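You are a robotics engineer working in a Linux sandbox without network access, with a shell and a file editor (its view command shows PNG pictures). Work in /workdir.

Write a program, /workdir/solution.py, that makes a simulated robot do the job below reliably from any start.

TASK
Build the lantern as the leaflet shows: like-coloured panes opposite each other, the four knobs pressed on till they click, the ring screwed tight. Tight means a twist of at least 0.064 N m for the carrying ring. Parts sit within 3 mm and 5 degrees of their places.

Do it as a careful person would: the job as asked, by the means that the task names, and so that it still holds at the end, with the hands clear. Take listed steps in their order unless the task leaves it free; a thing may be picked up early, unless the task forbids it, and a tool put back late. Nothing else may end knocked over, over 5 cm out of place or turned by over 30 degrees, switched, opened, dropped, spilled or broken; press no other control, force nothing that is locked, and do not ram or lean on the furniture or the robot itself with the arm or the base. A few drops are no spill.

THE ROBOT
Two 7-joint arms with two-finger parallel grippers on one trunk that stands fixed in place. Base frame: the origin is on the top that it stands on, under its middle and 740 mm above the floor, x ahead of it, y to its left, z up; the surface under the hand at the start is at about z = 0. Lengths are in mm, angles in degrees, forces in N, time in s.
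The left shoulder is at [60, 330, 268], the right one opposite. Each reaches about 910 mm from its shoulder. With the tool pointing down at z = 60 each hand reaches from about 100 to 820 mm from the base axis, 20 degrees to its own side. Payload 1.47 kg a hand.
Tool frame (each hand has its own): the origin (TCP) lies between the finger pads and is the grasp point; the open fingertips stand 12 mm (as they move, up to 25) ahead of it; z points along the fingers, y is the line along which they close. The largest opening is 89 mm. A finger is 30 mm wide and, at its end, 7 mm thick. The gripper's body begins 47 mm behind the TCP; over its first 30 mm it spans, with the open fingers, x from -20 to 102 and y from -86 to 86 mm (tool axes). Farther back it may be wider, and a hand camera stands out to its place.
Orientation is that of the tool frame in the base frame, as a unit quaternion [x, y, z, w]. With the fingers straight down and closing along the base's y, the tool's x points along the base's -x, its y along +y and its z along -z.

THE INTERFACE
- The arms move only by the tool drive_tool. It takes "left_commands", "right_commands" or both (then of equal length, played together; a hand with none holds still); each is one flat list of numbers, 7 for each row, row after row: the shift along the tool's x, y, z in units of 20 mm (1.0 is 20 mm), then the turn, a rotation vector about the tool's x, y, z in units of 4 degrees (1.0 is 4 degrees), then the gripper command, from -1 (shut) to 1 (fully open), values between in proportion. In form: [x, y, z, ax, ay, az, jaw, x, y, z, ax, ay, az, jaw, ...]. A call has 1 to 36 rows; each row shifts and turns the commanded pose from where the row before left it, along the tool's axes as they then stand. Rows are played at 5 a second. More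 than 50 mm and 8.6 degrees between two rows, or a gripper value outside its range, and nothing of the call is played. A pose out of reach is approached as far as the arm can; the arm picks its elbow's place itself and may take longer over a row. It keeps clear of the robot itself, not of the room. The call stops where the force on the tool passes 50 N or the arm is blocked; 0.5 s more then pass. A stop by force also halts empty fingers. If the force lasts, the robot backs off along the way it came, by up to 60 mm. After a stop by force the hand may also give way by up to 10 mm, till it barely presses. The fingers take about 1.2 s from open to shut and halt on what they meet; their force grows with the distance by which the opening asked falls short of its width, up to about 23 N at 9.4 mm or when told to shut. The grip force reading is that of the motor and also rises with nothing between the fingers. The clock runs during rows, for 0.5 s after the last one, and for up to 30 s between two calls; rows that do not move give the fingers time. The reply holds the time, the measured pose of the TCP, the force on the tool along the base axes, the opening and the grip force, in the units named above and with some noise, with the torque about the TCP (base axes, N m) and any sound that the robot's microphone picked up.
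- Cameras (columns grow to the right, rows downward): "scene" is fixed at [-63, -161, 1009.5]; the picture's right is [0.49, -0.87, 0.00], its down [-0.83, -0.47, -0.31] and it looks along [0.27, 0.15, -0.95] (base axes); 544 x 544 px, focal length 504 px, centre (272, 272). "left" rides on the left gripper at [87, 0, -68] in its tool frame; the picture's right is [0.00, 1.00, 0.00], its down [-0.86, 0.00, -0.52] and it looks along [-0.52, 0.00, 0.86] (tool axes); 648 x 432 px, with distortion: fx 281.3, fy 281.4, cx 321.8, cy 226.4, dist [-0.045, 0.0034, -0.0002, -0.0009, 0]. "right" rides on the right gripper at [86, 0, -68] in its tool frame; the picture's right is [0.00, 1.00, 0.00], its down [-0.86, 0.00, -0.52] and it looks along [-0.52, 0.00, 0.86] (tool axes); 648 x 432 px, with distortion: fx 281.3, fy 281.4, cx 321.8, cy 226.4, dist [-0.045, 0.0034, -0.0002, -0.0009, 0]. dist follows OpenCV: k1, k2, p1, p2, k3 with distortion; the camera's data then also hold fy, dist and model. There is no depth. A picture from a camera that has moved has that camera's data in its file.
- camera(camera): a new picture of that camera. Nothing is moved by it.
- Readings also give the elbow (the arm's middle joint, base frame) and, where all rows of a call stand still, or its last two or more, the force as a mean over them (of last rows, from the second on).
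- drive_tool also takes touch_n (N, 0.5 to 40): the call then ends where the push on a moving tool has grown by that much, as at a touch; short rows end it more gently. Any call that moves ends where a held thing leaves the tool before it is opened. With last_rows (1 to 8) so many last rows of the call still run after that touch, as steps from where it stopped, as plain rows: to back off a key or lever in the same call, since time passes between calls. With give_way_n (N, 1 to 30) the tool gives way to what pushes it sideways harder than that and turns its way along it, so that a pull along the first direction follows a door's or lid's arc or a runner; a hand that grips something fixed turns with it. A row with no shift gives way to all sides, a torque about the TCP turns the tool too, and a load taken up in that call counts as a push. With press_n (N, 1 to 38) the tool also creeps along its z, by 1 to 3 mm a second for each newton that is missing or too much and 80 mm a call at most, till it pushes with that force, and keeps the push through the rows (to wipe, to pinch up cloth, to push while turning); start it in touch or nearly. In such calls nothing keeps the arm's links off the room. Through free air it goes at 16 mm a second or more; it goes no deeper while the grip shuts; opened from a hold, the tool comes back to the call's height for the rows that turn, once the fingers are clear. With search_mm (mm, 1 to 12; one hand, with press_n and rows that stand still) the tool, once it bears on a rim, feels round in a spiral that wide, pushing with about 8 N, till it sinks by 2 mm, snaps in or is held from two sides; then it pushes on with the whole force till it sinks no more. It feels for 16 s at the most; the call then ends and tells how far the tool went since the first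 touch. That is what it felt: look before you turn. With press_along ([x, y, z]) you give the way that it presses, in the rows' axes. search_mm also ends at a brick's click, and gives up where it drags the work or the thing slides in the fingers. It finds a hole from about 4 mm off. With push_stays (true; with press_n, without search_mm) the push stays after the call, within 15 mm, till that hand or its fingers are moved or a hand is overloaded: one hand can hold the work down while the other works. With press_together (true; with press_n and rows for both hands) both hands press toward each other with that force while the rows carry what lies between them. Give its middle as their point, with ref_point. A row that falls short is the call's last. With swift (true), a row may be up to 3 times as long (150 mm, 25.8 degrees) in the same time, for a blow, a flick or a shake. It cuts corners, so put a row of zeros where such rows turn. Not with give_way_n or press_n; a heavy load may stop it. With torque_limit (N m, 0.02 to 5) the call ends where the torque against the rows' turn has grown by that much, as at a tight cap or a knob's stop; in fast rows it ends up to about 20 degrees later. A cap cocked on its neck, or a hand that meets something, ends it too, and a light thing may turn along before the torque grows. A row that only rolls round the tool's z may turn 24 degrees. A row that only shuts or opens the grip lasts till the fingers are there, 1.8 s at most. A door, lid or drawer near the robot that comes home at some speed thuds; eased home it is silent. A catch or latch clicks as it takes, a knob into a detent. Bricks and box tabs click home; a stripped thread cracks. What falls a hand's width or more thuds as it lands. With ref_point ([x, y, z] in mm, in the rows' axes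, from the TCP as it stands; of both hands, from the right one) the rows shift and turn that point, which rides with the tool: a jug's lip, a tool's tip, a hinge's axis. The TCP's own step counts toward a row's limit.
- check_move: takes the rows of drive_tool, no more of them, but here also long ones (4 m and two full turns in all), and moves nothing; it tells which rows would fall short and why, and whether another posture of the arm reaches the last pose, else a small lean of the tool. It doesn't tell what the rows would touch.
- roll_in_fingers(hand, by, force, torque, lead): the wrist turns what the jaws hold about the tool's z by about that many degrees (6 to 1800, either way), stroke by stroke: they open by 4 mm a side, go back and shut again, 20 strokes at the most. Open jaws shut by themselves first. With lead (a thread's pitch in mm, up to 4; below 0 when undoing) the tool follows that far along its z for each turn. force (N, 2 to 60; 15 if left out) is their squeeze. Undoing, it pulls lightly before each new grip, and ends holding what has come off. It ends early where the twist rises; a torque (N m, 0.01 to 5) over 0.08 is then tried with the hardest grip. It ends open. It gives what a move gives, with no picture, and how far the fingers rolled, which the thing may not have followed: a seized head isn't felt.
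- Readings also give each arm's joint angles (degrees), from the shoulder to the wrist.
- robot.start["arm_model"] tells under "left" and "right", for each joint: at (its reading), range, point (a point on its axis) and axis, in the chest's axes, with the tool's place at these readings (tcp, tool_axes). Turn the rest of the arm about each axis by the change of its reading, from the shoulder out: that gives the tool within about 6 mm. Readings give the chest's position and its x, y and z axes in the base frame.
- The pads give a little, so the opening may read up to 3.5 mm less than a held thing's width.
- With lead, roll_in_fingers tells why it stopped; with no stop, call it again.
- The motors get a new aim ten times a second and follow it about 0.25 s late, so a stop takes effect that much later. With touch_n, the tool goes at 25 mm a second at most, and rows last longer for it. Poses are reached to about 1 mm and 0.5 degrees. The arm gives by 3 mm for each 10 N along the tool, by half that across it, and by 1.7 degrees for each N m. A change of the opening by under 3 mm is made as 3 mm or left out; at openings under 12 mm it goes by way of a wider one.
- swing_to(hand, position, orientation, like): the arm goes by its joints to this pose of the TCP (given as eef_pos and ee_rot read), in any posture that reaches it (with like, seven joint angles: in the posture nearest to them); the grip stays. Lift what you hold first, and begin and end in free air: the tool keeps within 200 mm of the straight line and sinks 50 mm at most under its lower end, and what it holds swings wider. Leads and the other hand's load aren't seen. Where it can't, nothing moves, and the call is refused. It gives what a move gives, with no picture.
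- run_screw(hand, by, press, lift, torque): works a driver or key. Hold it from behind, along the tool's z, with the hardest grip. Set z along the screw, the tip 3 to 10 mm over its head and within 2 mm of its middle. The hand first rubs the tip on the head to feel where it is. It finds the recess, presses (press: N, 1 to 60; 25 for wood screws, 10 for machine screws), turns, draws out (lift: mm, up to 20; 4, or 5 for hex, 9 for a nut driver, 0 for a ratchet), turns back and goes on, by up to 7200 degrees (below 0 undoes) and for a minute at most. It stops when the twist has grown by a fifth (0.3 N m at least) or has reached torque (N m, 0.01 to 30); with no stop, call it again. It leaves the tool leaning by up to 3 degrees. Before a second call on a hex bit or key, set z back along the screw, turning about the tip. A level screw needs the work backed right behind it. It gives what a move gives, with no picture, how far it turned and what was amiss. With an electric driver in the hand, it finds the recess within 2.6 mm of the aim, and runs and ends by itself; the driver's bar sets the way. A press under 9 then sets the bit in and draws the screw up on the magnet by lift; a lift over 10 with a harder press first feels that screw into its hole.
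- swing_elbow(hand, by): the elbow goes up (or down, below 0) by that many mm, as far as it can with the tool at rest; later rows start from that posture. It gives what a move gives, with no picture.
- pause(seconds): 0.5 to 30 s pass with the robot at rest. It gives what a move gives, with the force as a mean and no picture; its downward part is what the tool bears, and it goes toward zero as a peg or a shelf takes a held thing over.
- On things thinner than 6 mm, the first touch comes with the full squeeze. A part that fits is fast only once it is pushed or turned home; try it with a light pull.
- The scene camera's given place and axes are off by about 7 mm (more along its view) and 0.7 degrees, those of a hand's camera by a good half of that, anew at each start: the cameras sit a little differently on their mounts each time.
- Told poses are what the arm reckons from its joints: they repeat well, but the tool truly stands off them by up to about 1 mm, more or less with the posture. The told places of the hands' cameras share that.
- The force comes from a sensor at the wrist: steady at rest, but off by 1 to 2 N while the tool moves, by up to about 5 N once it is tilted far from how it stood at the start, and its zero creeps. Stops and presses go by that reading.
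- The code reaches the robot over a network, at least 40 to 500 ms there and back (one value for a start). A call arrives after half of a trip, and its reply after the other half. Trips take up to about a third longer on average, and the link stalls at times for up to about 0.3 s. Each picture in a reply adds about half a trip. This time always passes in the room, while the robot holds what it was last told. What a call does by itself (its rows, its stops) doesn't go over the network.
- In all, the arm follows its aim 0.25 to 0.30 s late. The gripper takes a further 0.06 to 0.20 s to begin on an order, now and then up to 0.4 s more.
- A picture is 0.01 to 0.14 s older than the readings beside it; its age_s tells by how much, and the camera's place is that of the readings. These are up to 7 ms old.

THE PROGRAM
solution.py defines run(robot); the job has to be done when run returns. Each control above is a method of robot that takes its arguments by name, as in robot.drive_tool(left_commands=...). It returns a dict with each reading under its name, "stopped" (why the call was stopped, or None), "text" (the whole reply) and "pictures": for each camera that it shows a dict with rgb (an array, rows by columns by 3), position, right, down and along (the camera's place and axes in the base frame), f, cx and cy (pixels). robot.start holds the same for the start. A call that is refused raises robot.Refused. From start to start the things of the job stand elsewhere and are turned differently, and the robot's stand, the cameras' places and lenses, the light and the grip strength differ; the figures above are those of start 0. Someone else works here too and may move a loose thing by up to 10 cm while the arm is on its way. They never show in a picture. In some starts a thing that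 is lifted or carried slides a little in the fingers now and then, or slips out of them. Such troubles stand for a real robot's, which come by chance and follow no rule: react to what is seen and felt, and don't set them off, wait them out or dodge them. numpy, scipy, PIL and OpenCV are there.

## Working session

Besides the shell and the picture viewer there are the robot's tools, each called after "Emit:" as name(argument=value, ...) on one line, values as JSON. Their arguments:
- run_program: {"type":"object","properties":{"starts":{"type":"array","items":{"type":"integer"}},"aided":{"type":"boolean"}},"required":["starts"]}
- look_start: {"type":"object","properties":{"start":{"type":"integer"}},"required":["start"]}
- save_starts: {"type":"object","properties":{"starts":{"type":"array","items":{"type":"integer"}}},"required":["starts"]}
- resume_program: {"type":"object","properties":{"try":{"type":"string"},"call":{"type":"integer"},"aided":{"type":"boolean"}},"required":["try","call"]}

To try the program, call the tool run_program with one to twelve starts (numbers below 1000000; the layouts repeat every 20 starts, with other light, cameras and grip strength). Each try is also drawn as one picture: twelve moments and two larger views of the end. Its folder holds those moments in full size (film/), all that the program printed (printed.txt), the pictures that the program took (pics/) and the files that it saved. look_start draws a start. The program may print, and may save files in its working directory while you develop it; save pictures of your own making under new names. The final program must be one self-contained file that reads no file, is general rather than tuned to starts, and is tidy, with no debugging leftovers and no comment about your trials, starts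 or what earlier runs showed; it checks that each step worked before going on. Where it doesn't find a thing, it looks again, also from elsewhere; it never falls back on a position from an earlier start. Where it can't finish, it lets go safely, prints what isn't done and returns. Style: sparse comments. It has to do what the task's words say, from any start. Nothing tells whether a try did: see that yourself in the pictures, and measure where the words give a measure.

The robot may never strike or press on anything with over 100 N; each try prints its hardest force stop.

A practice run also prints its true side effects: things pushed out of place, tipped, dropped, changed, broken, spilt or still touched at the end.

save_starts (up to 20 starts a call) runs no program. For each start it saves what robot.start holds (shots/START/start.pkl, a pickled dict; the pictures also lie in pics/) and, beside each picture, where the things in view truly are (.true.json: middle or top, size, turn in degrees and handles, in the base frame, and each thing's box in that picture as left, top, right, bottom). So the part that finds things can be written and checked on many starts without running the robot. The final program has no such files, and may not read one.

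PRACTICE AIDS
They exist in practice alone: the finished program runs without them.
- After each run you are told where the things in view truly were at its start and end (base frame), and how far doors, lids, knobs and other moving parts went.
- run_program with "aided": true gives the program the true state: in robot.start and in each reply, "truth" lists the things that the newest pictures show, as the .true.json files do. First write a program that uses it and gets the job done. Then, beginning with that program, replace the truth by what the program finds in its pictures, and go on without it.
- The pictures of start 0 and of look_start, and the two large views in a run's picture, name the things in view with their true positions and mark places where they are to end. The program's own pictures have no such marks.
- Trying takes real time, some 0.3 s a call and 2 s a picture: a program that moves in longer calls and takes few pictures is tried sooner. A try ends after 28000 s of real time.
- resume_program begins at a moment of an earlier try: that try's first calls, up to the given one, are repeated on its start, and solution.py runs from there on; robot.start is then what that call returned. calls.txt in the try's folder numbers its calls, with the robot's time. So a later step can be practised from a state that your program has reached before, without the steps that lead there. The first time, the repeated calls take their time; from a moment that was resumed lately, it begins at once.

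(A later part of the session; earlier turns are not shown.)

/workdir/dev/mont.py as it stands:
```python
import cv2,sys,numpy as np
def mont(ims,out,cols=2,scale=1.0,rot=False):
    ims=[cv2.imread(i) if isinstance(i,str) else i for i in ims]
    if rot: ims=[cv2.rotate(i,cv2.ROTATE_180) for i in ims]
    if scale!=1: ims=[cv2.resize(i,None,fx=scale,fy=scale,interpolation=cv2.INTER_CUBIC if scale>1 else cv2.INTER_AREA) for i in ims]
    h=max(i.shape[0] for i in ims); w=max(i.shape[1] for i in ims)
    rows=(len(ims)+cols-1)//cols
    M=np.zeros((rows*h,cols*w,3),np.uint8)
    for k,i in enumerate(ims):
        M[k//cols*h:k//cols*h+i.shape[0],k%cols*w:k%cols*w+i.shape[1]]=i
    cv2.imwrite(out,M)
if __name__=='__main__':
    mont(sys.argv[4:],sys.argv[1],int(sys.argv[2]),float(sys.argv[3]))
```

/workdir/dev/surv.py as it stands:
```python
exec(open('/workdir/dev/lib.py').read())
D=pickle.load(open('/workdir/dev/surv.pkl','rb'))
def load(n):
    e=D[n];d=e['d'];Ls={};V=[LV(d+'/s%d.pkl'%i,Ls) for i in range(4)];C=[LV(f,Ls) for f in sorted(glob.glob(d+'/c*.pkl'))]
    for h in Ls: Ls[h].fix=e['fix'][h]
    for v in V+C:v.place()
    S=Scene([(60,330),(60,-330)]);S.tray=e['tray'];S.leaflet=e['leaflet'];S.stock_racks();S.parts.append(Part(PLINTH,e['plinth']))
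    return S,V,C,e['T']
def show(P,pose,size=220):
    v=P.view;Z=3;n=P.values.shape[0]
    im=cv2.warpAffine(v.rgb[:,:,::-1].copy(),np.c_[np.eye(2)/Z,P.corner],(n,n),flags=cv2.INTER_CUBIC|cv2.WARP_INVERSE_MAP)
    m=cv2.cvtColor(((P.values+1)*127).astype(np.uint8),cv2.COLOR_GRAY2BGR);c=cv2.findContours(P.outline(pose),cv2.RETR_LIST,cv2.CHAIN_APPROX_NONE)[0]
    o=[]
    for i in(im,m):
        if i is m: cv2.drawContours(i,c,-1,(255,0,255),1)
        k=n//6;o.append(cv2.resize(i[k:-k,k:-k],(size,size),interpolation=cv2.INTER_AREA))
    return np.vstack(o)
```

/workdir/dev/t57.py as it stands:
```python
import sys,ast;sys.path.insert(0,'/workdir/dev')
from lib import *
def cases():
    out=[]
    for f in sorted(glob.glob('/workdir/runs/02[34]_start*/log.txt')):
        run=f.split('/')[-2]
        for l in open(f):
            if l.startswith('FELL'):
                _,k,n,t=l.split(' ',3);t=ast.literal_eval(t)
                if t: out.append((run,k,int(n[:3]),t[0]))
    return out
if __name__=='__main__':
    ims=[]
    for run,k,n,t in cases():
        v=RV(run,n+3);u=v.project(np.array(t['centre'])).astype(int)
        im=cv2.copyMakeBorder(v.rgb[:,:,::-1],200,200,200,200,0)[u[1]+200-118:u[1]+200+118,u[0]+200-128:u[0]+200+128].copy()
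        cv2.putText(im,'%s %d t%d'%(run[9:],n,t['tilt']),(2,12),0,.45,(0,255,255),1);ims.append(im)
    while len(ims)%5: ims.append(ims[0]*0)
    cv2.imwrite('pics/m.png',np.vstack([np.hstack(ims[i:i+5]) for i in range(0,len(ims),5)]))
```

```bash
cd /workdir && for s in 100 113; do grep -n -B14 -A3 "pane slipped" runs/022_start$s/log.txt | cut -c1-200 | head -40; echo; done; cat dev/e_drop.py; cat dev/mock.py; cat dev/t59.py
```

```text
442-  465.4 l [292.3  98.2 258.1] e [ 0.1 -0.4  0. ] F [-0.2  0.2 -0.3] Tz 0.0 op 1.6 
443-FAILED the pane does not go into its seat
444-STEP mount pane @465
445- route left cost 1.9 (288.8 99.6 131.3 | yaw -0.3 tilt 179.7 dir -45) [ 45. -30.   0. 137.   0.  73.  45.]
446-  466.4 l [292.5  99.1 259.1] e [ 0.4  0.1 -0.2] F [-0.2  0.4 -0.4] Tz 0.0 op 1.6 
447-  467.2 l [290.1  98.8 277.3] e [-0.9 -0.  -0.5] F [-0.1  0.4 -0.1] Tz 0.01 op 1.6 
448-  471.6 l [289.2  99.8 279.2] e [ 0.4  0.2 -0.1] F [-0.1  0.5 -0.4] Tz 0.01 op 1.6 {'swing': [45.0, -30.0, 0.0, 137.0, 0.0, 73.0, 45.0]}
449-  472.8 l [288.2  99.6 259.3] e [-0.6 -0.  -0. ] F [-0.2  0.1 -0.5] Tz 0.0 op 1.6 
450-  pic 052_over_pane
451-  load pane [-0.  -0.  10.5] [-0.  0. -0.] q 1.00
452-  held pane at [290.   99.5 214.2] tilt 0 dir -53 TRUE d [-8.  -2.5 34.2] tilt 22 yaw -179.0
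453-  lantern [ 0.8 -0.   0. ] 0.2 matched 0.60 1
454-  473.9 l [289.6  99.4 270.4] e [ 0.2 -0.2  0.6] F [-0.3  0.5 -0.5] Tz 0.0 op 1.6 
455-  475.6 l [290.3  99.1 254.8] e [ 0.9 -0.5 15. ] F [-0.1  0.4  0.3] Tz 0.0 op 0.0 {'touch_n': 6} stopped in row 5 (left hand): touch
456:FAILED the pane slipped
457-STEP search pane @478
458- route left cost 0.6 (318.0 71.7 207.2 | yaw -45.0 tilt 172.0 dir -45) [ 45. -26.   0. 146.  -0.  52.   0.]
459-  481.2 l [316.9  71.8 207.2] e [-1.1  0.1 -0. ] F [-0.2  0.5  0.3] Tz 0.0 op 0.0 

437-STEP fetch pane @453
438- route right cost 3.2 (370.7 -316.8 96.8 | yaw -0.1 tilt 180.0 dir 72) [  2. -33.  -0. 139.   0.  74.   3.]
439-  454.1 l [290.  111.5 278.1] e [-0.7  0.5 -0.2] F [ 0.  -0.1 -0.4] Tz 0.0 op 22.8 
440-  458.9 l [249.5 540.2 399.6] e [-0.5  0.2 -0.4] F [ 0.2 -0.1 -0.4] Tz 0.0 op 22.8 {'swing': [-17.0, -38.0, -19.0, 120.0, -12.0, 97.0, -153.0]}
441-  462.8 r [ 370.8 -316.8  278.6] e [0.1 0.  0.1] F [ 0.9 -0.7  0.3] Tz 0.01 op 88.8 {'swing': [2.0, -33.0, -0.0, 139.0, 0.0, 74.0, 3.0]}
442-  464.8 r [ 370.8 -316.9  278.7] e [ 0.1 -0.1  0.2] F [ 0.8 -0.6  0.4] Tz 0.01 op 22.8 
443-  466.7 r [ 370.8 -316.7  151.8] e [0.1 0.1 0. ] F [ 0.9 -0.6  0.5] Tz 0.01 op 22.8 
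444-  467.6 r [ 370.8 -316.7  152. ] e [0.1 0.1 0.2] F [ 1.  -0.5  0.5] Tz 0.01 op 22.8 
445-  468.7 r [ 370.8 -316.9  132.5] e [ 0.1 -0.1 -0. ] F [ 0.9 -0.6  0.5] Tz 0.01 op 22.8 
446-  471.2 r [ 370.4 -317.2   96.4] e [-0.3 -0.4 -0.4] F [ 0.8 -0.6  0.3] Tz 0.01 op 22.8 {'touch_n': 5}
447-  472.7 r [ 370.1 -317.7   96.5] e [-0.6 -0.9 -0.3] F [ 1.1 -3.3  0.2] Tz 0.08 op 3.6 
448-  473.6 r [ 370.1 -317.7   96.5] e [-0.6 -0.9 -0.3] F [ 1.1 -3.4  0.3] Tz 0.09 op 3.6 
449-  475.3 r [ 370.5 -316.7  118.4] e [-0.2  0.1 -0.4] F [ 0.9 -0.6 -0.4] Tz 0.0 op 3.2 
450-  476.8 r [ 370.5 -316.4  151.7] e [-0.2  0.4 -0.1] F [ 1.  -0.7  0.4] Tz 0.01 op 0.0  stopped in row 4 (right hand): the held thing left the tool
451:FAILED the pane slipped
452-STEP search pane @459
453- route right cost 0.3 (409.1 -316.5 207.2 | yaw -0.0 tilt 172.0 dir -0) [  2. -29.   0. 148.  -0.  53.   3.]
454-  481.8 r [ 409.3 -317.1  207.4] e [ 0.2 -0.6  0.2] F [ 0.7 -0.6  0.3] Tz 0.01 op 0.0 


def until(job, done):
    for _ in range(30):
        if done(): return
        step = job.next_step()
        log('STEP', step[0].__name__)
        try: step[0](*step[1:])
        except Failed as e:
            log('FAILED', e); job.shunned += [job.route] * bool(job.route)

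def truth_of(view, name, near):
    T = [t for t in view.truth if name in t['name']]
    return min(T, key=lambda t: length(np.array(t['centre']) - near))

def run(robot):
    job = Job(robot)
    until(job, lambda: job.surveyed and job.plinth.state == 'fitted')
    rng = np.random.default_rng(int(abs(job.scene.tray[1, 3]) * 1000))
    seat = job.seats[1]
    job.fetch(seat); hand = job.loaded(); part = hand.part
    route = job.approach(easiest(seat_routes(job.scene, hand, POST, hand.held, job.plinth.pose @ seat.pose), 12))
    place = seat.pose @ turn(z=heading((inverse(job.plinth.pose @ seat.pose) @ route.goal @ hand.held)[:3, 0]))
    view = hand.look('over_post'); job.sight_load(hand, view); job.sight_lantern(hand, view)
    goal = job.plinth.pose @ place @ inverse(hand.held)
    hand.way_out.insert(0, raised(goal, 48))
    for k, (r, a) in enumerate(((2.2, 0), (2.2, 90), (3, 200), (3.5, 300), (4.5, rng.uniform(0, 360)))):
        off = goal @ shift(r * np.cos(np.radians(a)), r * np.sin(np.radians(a)))
        hand.go(raised(off, 22), step=10, wait=1); rest = hand.force
        hand.go(raised(off, 10), step=2, touch_n=4)
        log('TRIAL', r, a, 'short %.1f' % (hand.pose[2, 3] - goal[2, 3]))
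        if hand.stopped:
            hand.look('touch')
            hand.drive(hand.still(3), press_n=10, search_mm=(5, 8)[k % 2], press_along=(-UP @ hand.pose[:3, :3]).tolist())
            log('SEARCHED short %.1f' % (hand.pose[2, 3] - goal[2, 3]), (inverse(goal) @ hand.pose)[:2, 3], hand.force - rest)
            job.ease(hand, rest)
        short = hand.pose[2, 3] - goal[2, 3]
        hand.go(raised(hand.aim, 30 - short), step=5, wait=1)
        v = hand.look('after'); t = truth_of(v, 'post', hand.pose[:3, 3]); log('AFTER', t['tilt'], moved(v.tool @ hand.held, POST.middle) - t['centre'])
        if t['tilt'] > 3: break
    hand.go(raised(goal, 48)); hand.way_out.pop(0)
    for k, kind in enumerate((POST, PANE, POST, PANE)):
        try:
            if k:
                part = job.scene.of(kind, 'racked')[rng.integers(len(job.scene.of(kind, 'racked')))]
                job.pick(part, job.routes_to(part, fitting_grasps(part)), seat); hand = job.loaded()
                hand.go(shift(*rng.uniform(-6, 6, 2), rng.uniform(-25, 0) if k < 2 + rng.integers(2) else rng.uniform(0, 120)) @ hand.aim)
            else:
                route = job.approach(easiest(seat_routes(job.scene, hand, POST, hand.held, part.home), 4))
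                hand.go(shift(*rng.uniform(-6, 6, 2), rng.uniform(-20, 60)) @ hand.aim)
            part.lose(hand.pose @ hand.held); hand.part = None
            hand.grip(24); hand.go(raised(hand.aim, 30), wait=8)
            place = np.r_[part.middle[:2], 20]
            log('DROP', kind.name, part.middle)
            views = job.views_of(place, 3, 290)
            known = [p.middle for p in job.scene.of(kind, 'racked')] + getattr(job, 'fallen', [])
            T = [t for v in views for t in v.truth if kind.name in t['name'] and min(length(t['centre'] - m) for m in known) > 8]
            log('FELL', kind.name, views[0].name, T[:1])
            if T:
                job.fallen = getattr(job, 'fallen', []) + [np.array(T[0]['centre'])]
                job.views_of(np.array(T[0]['centre']), 2, 190)
        except Failed as e:
            log('FAILED', e)
    job.finish()
# dry run of the planning on the surveyed layouts: python3 dev/mock.py [-v] n...
exec(open('/workdir/dev/surv.py').read())
SCENE=[None];KN={k.name:k for k in SMALL};OUT=[]
def log(*a):
    s=' '.join(map(str,a))
    if VERB[0]: print(s)
    if s.startswith(("FAILED","SITE","TIDY","  way")): OUT.append(s[:60] if s[0]!=" " else "h="+s.split()[3])
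class MH(Hand):
    def go(s,pose,step=30,twist=8,wait=0,**o):
        for p in along(s.aim,pose,50)[1:]:
            j=s.arm.solve(p,s.joints,14)
            if len(j): s.joints=j[0]
            else: OUT.append('IK? '+s.name+ps(p))
        s.aim=s.pose=pose;s.stopped='touch' if o.get('touch_n')==4 else None
    def drive(s,rows,**o): s.heard='snap'
    def can_go(s,*p): return True
    def grip(s,w): s.opening=w if w else s.expect
    def swing(s,j,pose=None): s.stopped=None;s.aim=s.pose=s.arm.forward(j)[0][0] if pose is None else pose;s.joints=j;s.swings+=1;return True
    def look(s,tag=''):
        class V: origin=moved(s.pose,CAMERA[:3,3]);tool=s.pose
        return V
    swings=0;expect=0
Hand=MH
class MJ(Job):
    def survey(s):
        S,V,C,T=load(s.n)
        for k,p,l in pickle.load(open('/workdir/dev/found.pkl','rb'))[s.n]:
            S.parts.append(Part(KN[k],p));S.parts[-1].leaning=l
        s.scene.tray,s.scene.leaflet,s.scene.parts=S.tray,S.leaflet,S.parts
        for p in S.of(PANE)[:2]: p.red=True
        s.plinth=S.of(PLINTH)[0];s.surveyed=True
    def inspect(s,p): s.views_of(p.middle,2);p.inspected=True
    def sight(s,v,part,pose): return s.site if part is s.plinth and s.carried else pose
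    carried=False
    def set_down(s,h): Job.set_down(s,h);s.carried=True
    def sight_load(s,*a): pass
    sight_lantern=confirm=sight_load
    def reach(s,route,part):
        route.hand.expect=route.grasp.width
        if part.kind in SMALL and part.state!='fitted': OUT.append('%s%s%.0f'%(route.hand.name[0].upper(),part.kind.name[0],route.cost))
        return Job.reach(s,route,part)
    def lower(s,h,goal,fit): h.go(goal);h.heard='';OUT.append('>') if h.part.kind in SMALL else None
    def lay_down(s,h,t):
        p=h.part;up=p.upright;Job.lay_down(s,h,t);m=p.middle;k=p.kind;sl,ht=(0,k.half[2]) if up else k.lying
        p.pose=k.pose((*m[:2],s.scene.level(m)+ht),heading(p.pose[:3,2]),sl);OUT.append('(%.0f,%.0f)'%tuple(m[:2]))
    def stroke(s,h,r,m): h.go(h.aim@turn(z=m/2));h.go(h.aim@turn(z=m/2));return m,s.seats[-1].turned>1500
    def search(s,p): p.sought=True
if __name__=='__main__':
  a=sys.argv[1:]
  if '-v' in a: VERB[0]=1;a.remove('-v')
  for n in [int(x) for x in a] or sorted(D):
    class RB:
        start=pickle.load(open('/workdir/shots/%d/start.pkl'%(n%20),'rb'))
        class Refused(Exception): pass
    J=MJ(RB);J.n=n;OUT.clear();t0=time.time()
    try: J.build();r='OK'
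    except Failed as e: r='FAIL %s: %s'%(e,J.undone())
    J.finish()
    print(n,r,'%.0fs'%(time.time()-t0),'swings',sum(h.swings for h in J.hands),' '.join(OUT)[:900],flush=True)
import sys;sys.path.insert(0,'/workdir/dev')
from lib import *
from t57 import cases
prev={};OUT={}
def log(*a): 
    if 'found' in a[0]: print('   ',a[-1],end=' ')
C=cases()+[('022_start117','post',49,dict(centre=[304,-72,57],tilt=90)),('022_start113','pane',51,dict(centre=[372,-380,18],tilt=111)),('022_start100','pane',53,dict(centre=[290,134,53],tilt=55))]
for i,(run,k,n,t) in enumerate(C):
    if k!=sys.argv[1]: continue
    vs=[RV(run,n+j) for j in range(3)];S=SC(vs[0]);S.parts=[p for p in S.parts if p.state!='held']
    lost=S.of(KINDS[k],'lost')
    if (run,k) in prev and len(lost)>1:
        p=min(lost,key=lambda p:apart(p.pose,prev[run,k][0]));p.pose,p.state=prev[run,k][1],'loose';lost.remove(p)
    part=lost[0]
    t0=time.time();P=S.find_long(vs,part,part.middle)
    if P is None: print(run,n,'NONE',t);continue
    prev[run,k]=part.pose,P
    m=moved(P,part.kind.middle)
    print(run,n,'%.1fs'%(time.time()-t0),'d',m-t['centre'],'tilt %.0f/%d'%(tilt(P),t['tilt']),end=' ')
    if run[:3]=='023':
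        P2,q=fit_long([RV(run,n+j) for j in (3,4)],part.kind,P,S.things([part]));print('| close',moved(P2,part.kind.middle)-t['centre'],'tilt %.0f'%tilt(P2),'%.2f'%q,end='');P=P2
    print(flush=True);part.pose,part.state=P,'loose';OUT[run,n]=(S.tray,S.leaflet,[(p.kind.name,p.pose,p.state,p.leaning,p.red) for p in S.parts],S.parts.index(part))
pickle.dump(OUT,open('dev/fallen_%s.pkl'%sys.argv[1],'wb'))
```

```bash
cd /workdir && cat dev/lib.py dev/t57.py dev/res.py dev/rep.py; ls runs | tail -30
```

```text
import pickle,glob,sys,time,re,os
sys.path.insert(0,'/workdir/dev')
from mont import mont
for _f in sorted(glob.glob('/workdir/src/p*.py')): exec(compile(open(_f).read(),_f,'exec'))
VERB=[0]
def tlog(*a): pass
def log(*a):
    if VERB[0]: print(*a)
np.set_printoptions(suppress=True,linewidth=170,precision=2)
def LV(n,lenses):
    r=pickle.load(open(n if n.endswith('.pkl') else '/workdir/runs/'+n+'.pkl','rb'));h,c=list(r['pictures'].items())[0]
    st=r['state'];v=View(c,lenses.setdefault(h,Lens()),np.array(st[h+'_eef_pos']),st[h+'_opening']);v.truth=r.get('truth');v.hand=h;v.state=st;v.name=n;return v
def draw(v,X,s=2,box=None,col=(255,0,255),m=12,size=None):
    uv=v.project(np.asarray(X)[:,:3]);im=v.rgb[:,:,::-1]
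    if box is None: box=(0,0,im.shape[1],im.shape[0])
    if box=='auto':
        lo=np.clip(uv.min(0)-m,0,[640,424]).astype(int);hi=np.maximum((uv.max(0)+m).astype(int),lo+8);box=(*lo,*hi)
    im=np.ascontiguousarray(im[box[1]:box[3],box[0]:box[2]])
    if size: s=size/max(im.shape[:2])
    im=cv2.resize(im,None,fx=s,fy=s,interpolation=cv2.INTER_CUBIC)
    for u in ((uv-box[:2]+.5)*s-.5).clip(-99,3000): cv2.circle(im,(int(u[0]*16),int(u[1]*16)),12,col,-1,cv2.LINE_AA,4)
    return im
def cut(v,o,a,b,ar,br,s=10,step=5,gamma=.8):
    i=np.arange(ar[0],ar[1],1/s);j=np.arange(br[1],br[0],-1/s)
    X=np.array(o,float)+i[None,:,None]*np.array(a,float)+j[:,None,None]*np.array(b,float)
    uv=v.project(X).astype(np.float32)
    im=cv2.remap(v.rgb[:,:,::-1].copy(),uv[...,0],uv[...,1],cv2.INTER_CUBIC)
    im=(255*(im/255.)**gamma).astype(np.uint8);ov=im.copy()
    for x in range(-(-ar[0]//step)*step,ar[1],step):
        X=int((x-ar[0])*s);cv2.line(ov,(X,0),(X,im.shape[0]),(255,255,0),1);cv2.putText(im,str(x),(X+2,12),0,.38,(0,255,255),1)
    for y in range(-(-br[0]//step)*step,br[1],step):
        Y=int((br[1]-y)*s);cv2.line(ov,(0,Y),(im.shape[1],Y),(255,255,0),1);cv2.putText(im,str(y),(2,Y-2),0,.38,(0,255,255),1)
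    return cv2.addWeighted(im,.75,ov,.25,0)
def TT(v,k): return [t for t in v.truth if k in t['name']]
def tpose(t): return flat(*t['centre'][:2],t['foot_top_z'][0],t['yaw'])
def ps(p): return '(%.1f %.1f %.1f | yaw %.1f tilt %.1f dir %.0f)'%(*p[:3,3],heading(p[:3,0]),tilt(p),heading(p[:3,2]))
def RV(run,n):
    f=glob.glob('/workdir/runs/%s/%03d_*.pkl'%(run,n))[0];r=pickle.load(open(f,'rb'));h,c=list(r['pictures'].items())[0];st=r['state']
    L=Lens();L.fix=r['fix'];L.offsets=[r['offset']]*9;L.felt=r.get('felt',L.felt);v=View(c,L,np.array(st[h+'_eef_pos']),st[h+'_opening']);v.truth=r.get('truth');v.hand=h;v.state=st;v.name=f;v.held=r.get('held');v.scene=r.get('scene');return v
KINDS={k.name:k for k in (KNOB,RING,BURNER,POST,PANE,ROOF,PLINTH)}
def SC(v):
    S=Scene([(60,330),(60,-330)]);S.tray=v.scene['tray'];S.leaflet=v.scene['leaflet']
    for k,p,s,l,r in v.scene['parts']: S.parts.append(Part(KINDS[k],p,state=s));S.parts[-1].leaning=l;S.parts[-1].red=r
    return S
import sys,ast;sys.path.insert(0,'/workdir/dev')
from lib import *
def cases():
    out=[]
    for f in sorted(glob.glob('/workdir/runs/02[34]_start*/log.txt')):
        run=f.split('/')[-2]
        for l in open(f):
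            if l.startswith('FELL'):
                _,k,n,t=l.split(' ',3);t=ast.literal_eval(t)
                if t: out.append((run,k,int(n[:3]),t[0]))
    return out
if __name__=='__main__':
    ims=[]
    for run,k,n,t in cases():
        v=RV(run,n+3);u=v.project(np.array(t['centre'])).astype(int)
        im=cv2.copyMakeBorder(v.rgb[:,:,::-1],200,200,200,200,0)[u[1]+200-118:u[1]+200+118,u[0]+200-128:u[0]+200+128].copy()
        cv2.putText(im,'%s %d t%d'%(run[9:],n,t['tilt']),(2,12),0,.45,(0,255,255),1);ims.append(im)
    while len(ims)%5: ims.append(ims[0]*0)
    cv2.imwrite('pics/m.png',np.vstack([np.hstack(ims[i:i+5]) for i in range(0,len(ims),5)]))

import glob
def restore(robot,run,n):
    J=Job(robot);K={k.name:k for k in (KNOB,RING,BURNER,POST,PANE,ROOF,PLINTH)};S=J.scene
    for f in sorted(glob.glob('/workdir/runs/%s/*.pkl'%run))[:n]:
        r=pickle.load(open(f,'rb'));h=J.hands[list(r['pictures'])[0]=='right'];h.lens.fix=r['fix'];h.lens.offsets=[r['offset']]*9;h.lens.felt=r['felt']
    S.tray,S.leaflet=r['scene']['tray'],r['scene']['leaflet']
    for k,p,s,l,red in r['scene']['parts']:
        S.parts.append(Part(K[k],p,state=s));S.parts[-1].leaning=l;S.parts[-1].red=red
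        if s=='held': h.part,h.held=S.parts[-1],r['held']
    J.plinth=S.of(PLINTH)[0];J.site=J.plinth.pose
    for h in J.hands:
        h.parked=abs(h.pose[1,3])>530
        if h.pose[2,3]<250: h.way_out=[raised(h.pose,20),raised(h.pose,300-h.pose[2,3])]
    return J
def rep(f,*pairs):
    f='/workdir/src/%s.py'%f;s=open(f).read()
    for a,b in zip(pairs[::2],pairs[1::2]):
        assert s.count(a)==1,(f,s.count(a),a)
        s=s.replace(a,b)
    open(f,'w').write(s)
def between(f,a,b,new):
    f='/workdir/src/%s.py'%f;s=open(f).read();i=s.index(a);j=s.index(b,i) if b else len(s)
    open(f,'w').write(s[:i]+new+s[j:])
019_start70
020_start1
020_start16
020_start3
020_start51
020_start70
021_start81
021_start83
021_start85
021_start87
021_start88
021_start89
021_start90
021_start96
022_start100
022_start102
022_start104
022_start106
022_start111
022_start112
022_start113
022_start117
023_start117
023_start14
023_start15
023_start18
023_start19
023_start20
023_start21
023_start25
```

```bash
cd /workdir && sed -n 415,442p runs/022_start100/log.txt | cut -c1-190; ls runs/022_start100 | head -80 | tr '\n' ' '; grep -n "op 1\.[2-9]\|op 2\.[0-6]" runs/02[0-2]_start*/log.txt | cut -d: -f1 | uniq -c
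```

```text
  439.8 l [334.9  56.4 155.2] e [-0.   1.  -0.1] F [-0.2  0.6  0. ] Tz 0.01 op 22.7 
  441.5 l [334.8  57.  257.4] e [ 0.2  1.1 -0.3] F [0.1 0.3 0. ] Tz 0.0 op 22.7 
  pic 050_done_pane
  fitted pane at [334.4  56.3  96.5] tilt 0 dir 0 TRUE d [-0.6  1.3 -0.5] tilt 0 yaw 90.0
  verify [ 0.2 -0.9 -0. ] tilt 0.0 matched 0.72
STEP fetch pane @442
 route left cost 0.9 (320.9 -167.6 96.8 | yaw -180.0 tilt 180.0 dir 147) [  62.   17.   -0.   87.    0.   76. -118.]
  447.3 l [ 320.5 -167.   150.9] e [-0.4  0.6 -0.9] F [-0.1  0.3  0.3] Tz 0.0 op 22.7 
  448.2 l [ 320.5 -167.   151. ] e [-0.4  0.6 -0.8] F [-0.1  0.4  0.3] Tz 0.0 op 22.7 
  449.2 l [ 320.  -166.7  131.7] e [-0.9  0.9 -0.8] F [0.2 0.2 0.3] Tz 0.01 op 22.7 
  451.7 l [ 320.6 -167.1   96. ] e [-0.3  0.5 -0.8] F [0.  0.1 0.4] Tz 0.01 op 22.7 {'touch_n': 5}
  453.2 l [ 320.6 -167.5   96.1] e [-0.3  0.1 -0.7] F [ 0.1 -1.   0.4] Tz 0.05 op 3.2 
  454.1 l [ 320.6 -167.5   96.1] e [-0.3  0.1 -0.7] F [ 0.  -1.2  0.4] Tz 0.06 op 3.5 
  455.8 l [ 320.7 -166.4  118. ] e [-0.2  1.2 -0.8] F [-0.1  0.4 -0.2] Tz 0.0 op 3.2 
  457.2 l [ 320.4 -167.   151.4] e [-0.5  0.6 -0.4] F [-0.1  0.1  0.1] Tz 0.0 op 1.6 
STEP mount pane @457
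 route left cost 0.6 (291.0 98.8 129.8 | yaw -180.0 tilt 179.7 dir 135) [  45.  -29.    0.  136.    0.   74. -135.]
  458.9 l [ 320.2 -166.8  277.5] e [-0.7  0.8 -1. ] F [ 0.1  0.4 -0.5] Tz 0.01 op 1.6 
  460.7 l [290.6  98.8 277.7] e [-0.4 -0.  -0.1] F [ 0.2  0.1 -0.5] Tz 0.0 op 1.6 {'swing': [45.0, -29.0, 0.0, 136.0, 0.0, 74.0, -135.0]}
  461.9 l [291.2  98.9 258.1] e [0.2 0.1 0.3] F [-0.1  0.4 -0.4] Tz 0.01 op 1.6 
  pic 051_over_pane
  load pane [ 2.  -0.   1.5] [0. 0. 0.] q 1.00
  held pane at [289.3  99.3 223.4] tilt 0 dir 92 TRUE d [ 9.3  1.3 44.4] tilt 20 yaw 0.0
  lantern [-1.   0.2  0.7] -0.3 matched 0.62 1
  463.0 l [292.2  98.7 259.1] e [ 0.1 -0.3 -0.2] F [-0.1  0.1 -0.3] Tz 0.01 op 1.6 
  464.4 l [292.2  98.6 254.1] e [ 0.1 -0.4 24.8] F [-0.9  0.3  0.5] Tz 0.01 op 1.6 {'touch_n': 6} stopped in row 4 (left hand): touch
  probe 0.0 0.0 short by 122.8 [-0.8  0.2  0.8]
  465.4 l [292.3  98.2 258.1] e [ 0.1 -0.4  0. ] F [-0.2  0.2 -0.3] Tz 0.0 op 1.6 
001_fingers.pkl 002_fingers.pkl 003_fingers.pkl 004_fingers.pkl 005_sweep.pkl 006_sweep.pkl 007_sweep.pkl 008_sweep.pkl 009_sweep.pkl 010_sweep.pkl 011_sweep.pkl 012_sweep.pkl 013_sweep.pkl 014_sweep.pkl 015_sweep.pkl 016_sweep.pkl 017_view.pkl 018_view.pkl 019_view.pkl 020_view.pkl 021_view.pkl 022_view.pkl 023_grab_plinth.pkl 024_plinth_down.pkl 025_view.pkl 026_view.pkl 027_grab_burner.pkl 028_view.pkl 029_view.pkl 030_grab_burner.pkl 031_over_burner.pkl 032_done_burner.pkl 033_grab_post.pkl 034_over_post.pkl 035_done_post.pkl 036_grab_post.pkl 037_over_post.pkl 038_done_post.pkl 039_view.pkl 040_view.pkl 041_grab_post.pkl 042_over_post.pkl 043_done_post.pkl 044_grab_post.pkl 045_over_post.pkl 046_done_post.pkl 047_over_pane.pkl 048_done_pane.pkl 049_over_pane.pkl 050_done_pane.pkl 051_over_pane.pkl 052_over_pane.pkl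 053_view.pkl 054_view.pkl 055_view.pkl 056_sweep.pkl 057_sweep.pkl 058_sweep.pkl 059_sweep.pkl 060_sweep.pkl 061_sweep.pkl 062_sweep.pkl 063_sweep.pkl 064_over_pane.pkl 065_done_pane.pkl 066_sweep.pkl 067_sweep.pkl 068_sweep.pkl 069_sweep.pkl 070_sweep.pkl 071_sweep.pkl 072_sweep.pkl 073_sweep.pkl 074_sweep.pkl 075_sweep.pkl 076_sweep.pkl 077_sweep.pkl 078_sweep.pkl 079_sweep.pkl 080_sweep.pkl      12 runs/022_start100/log.txt
```

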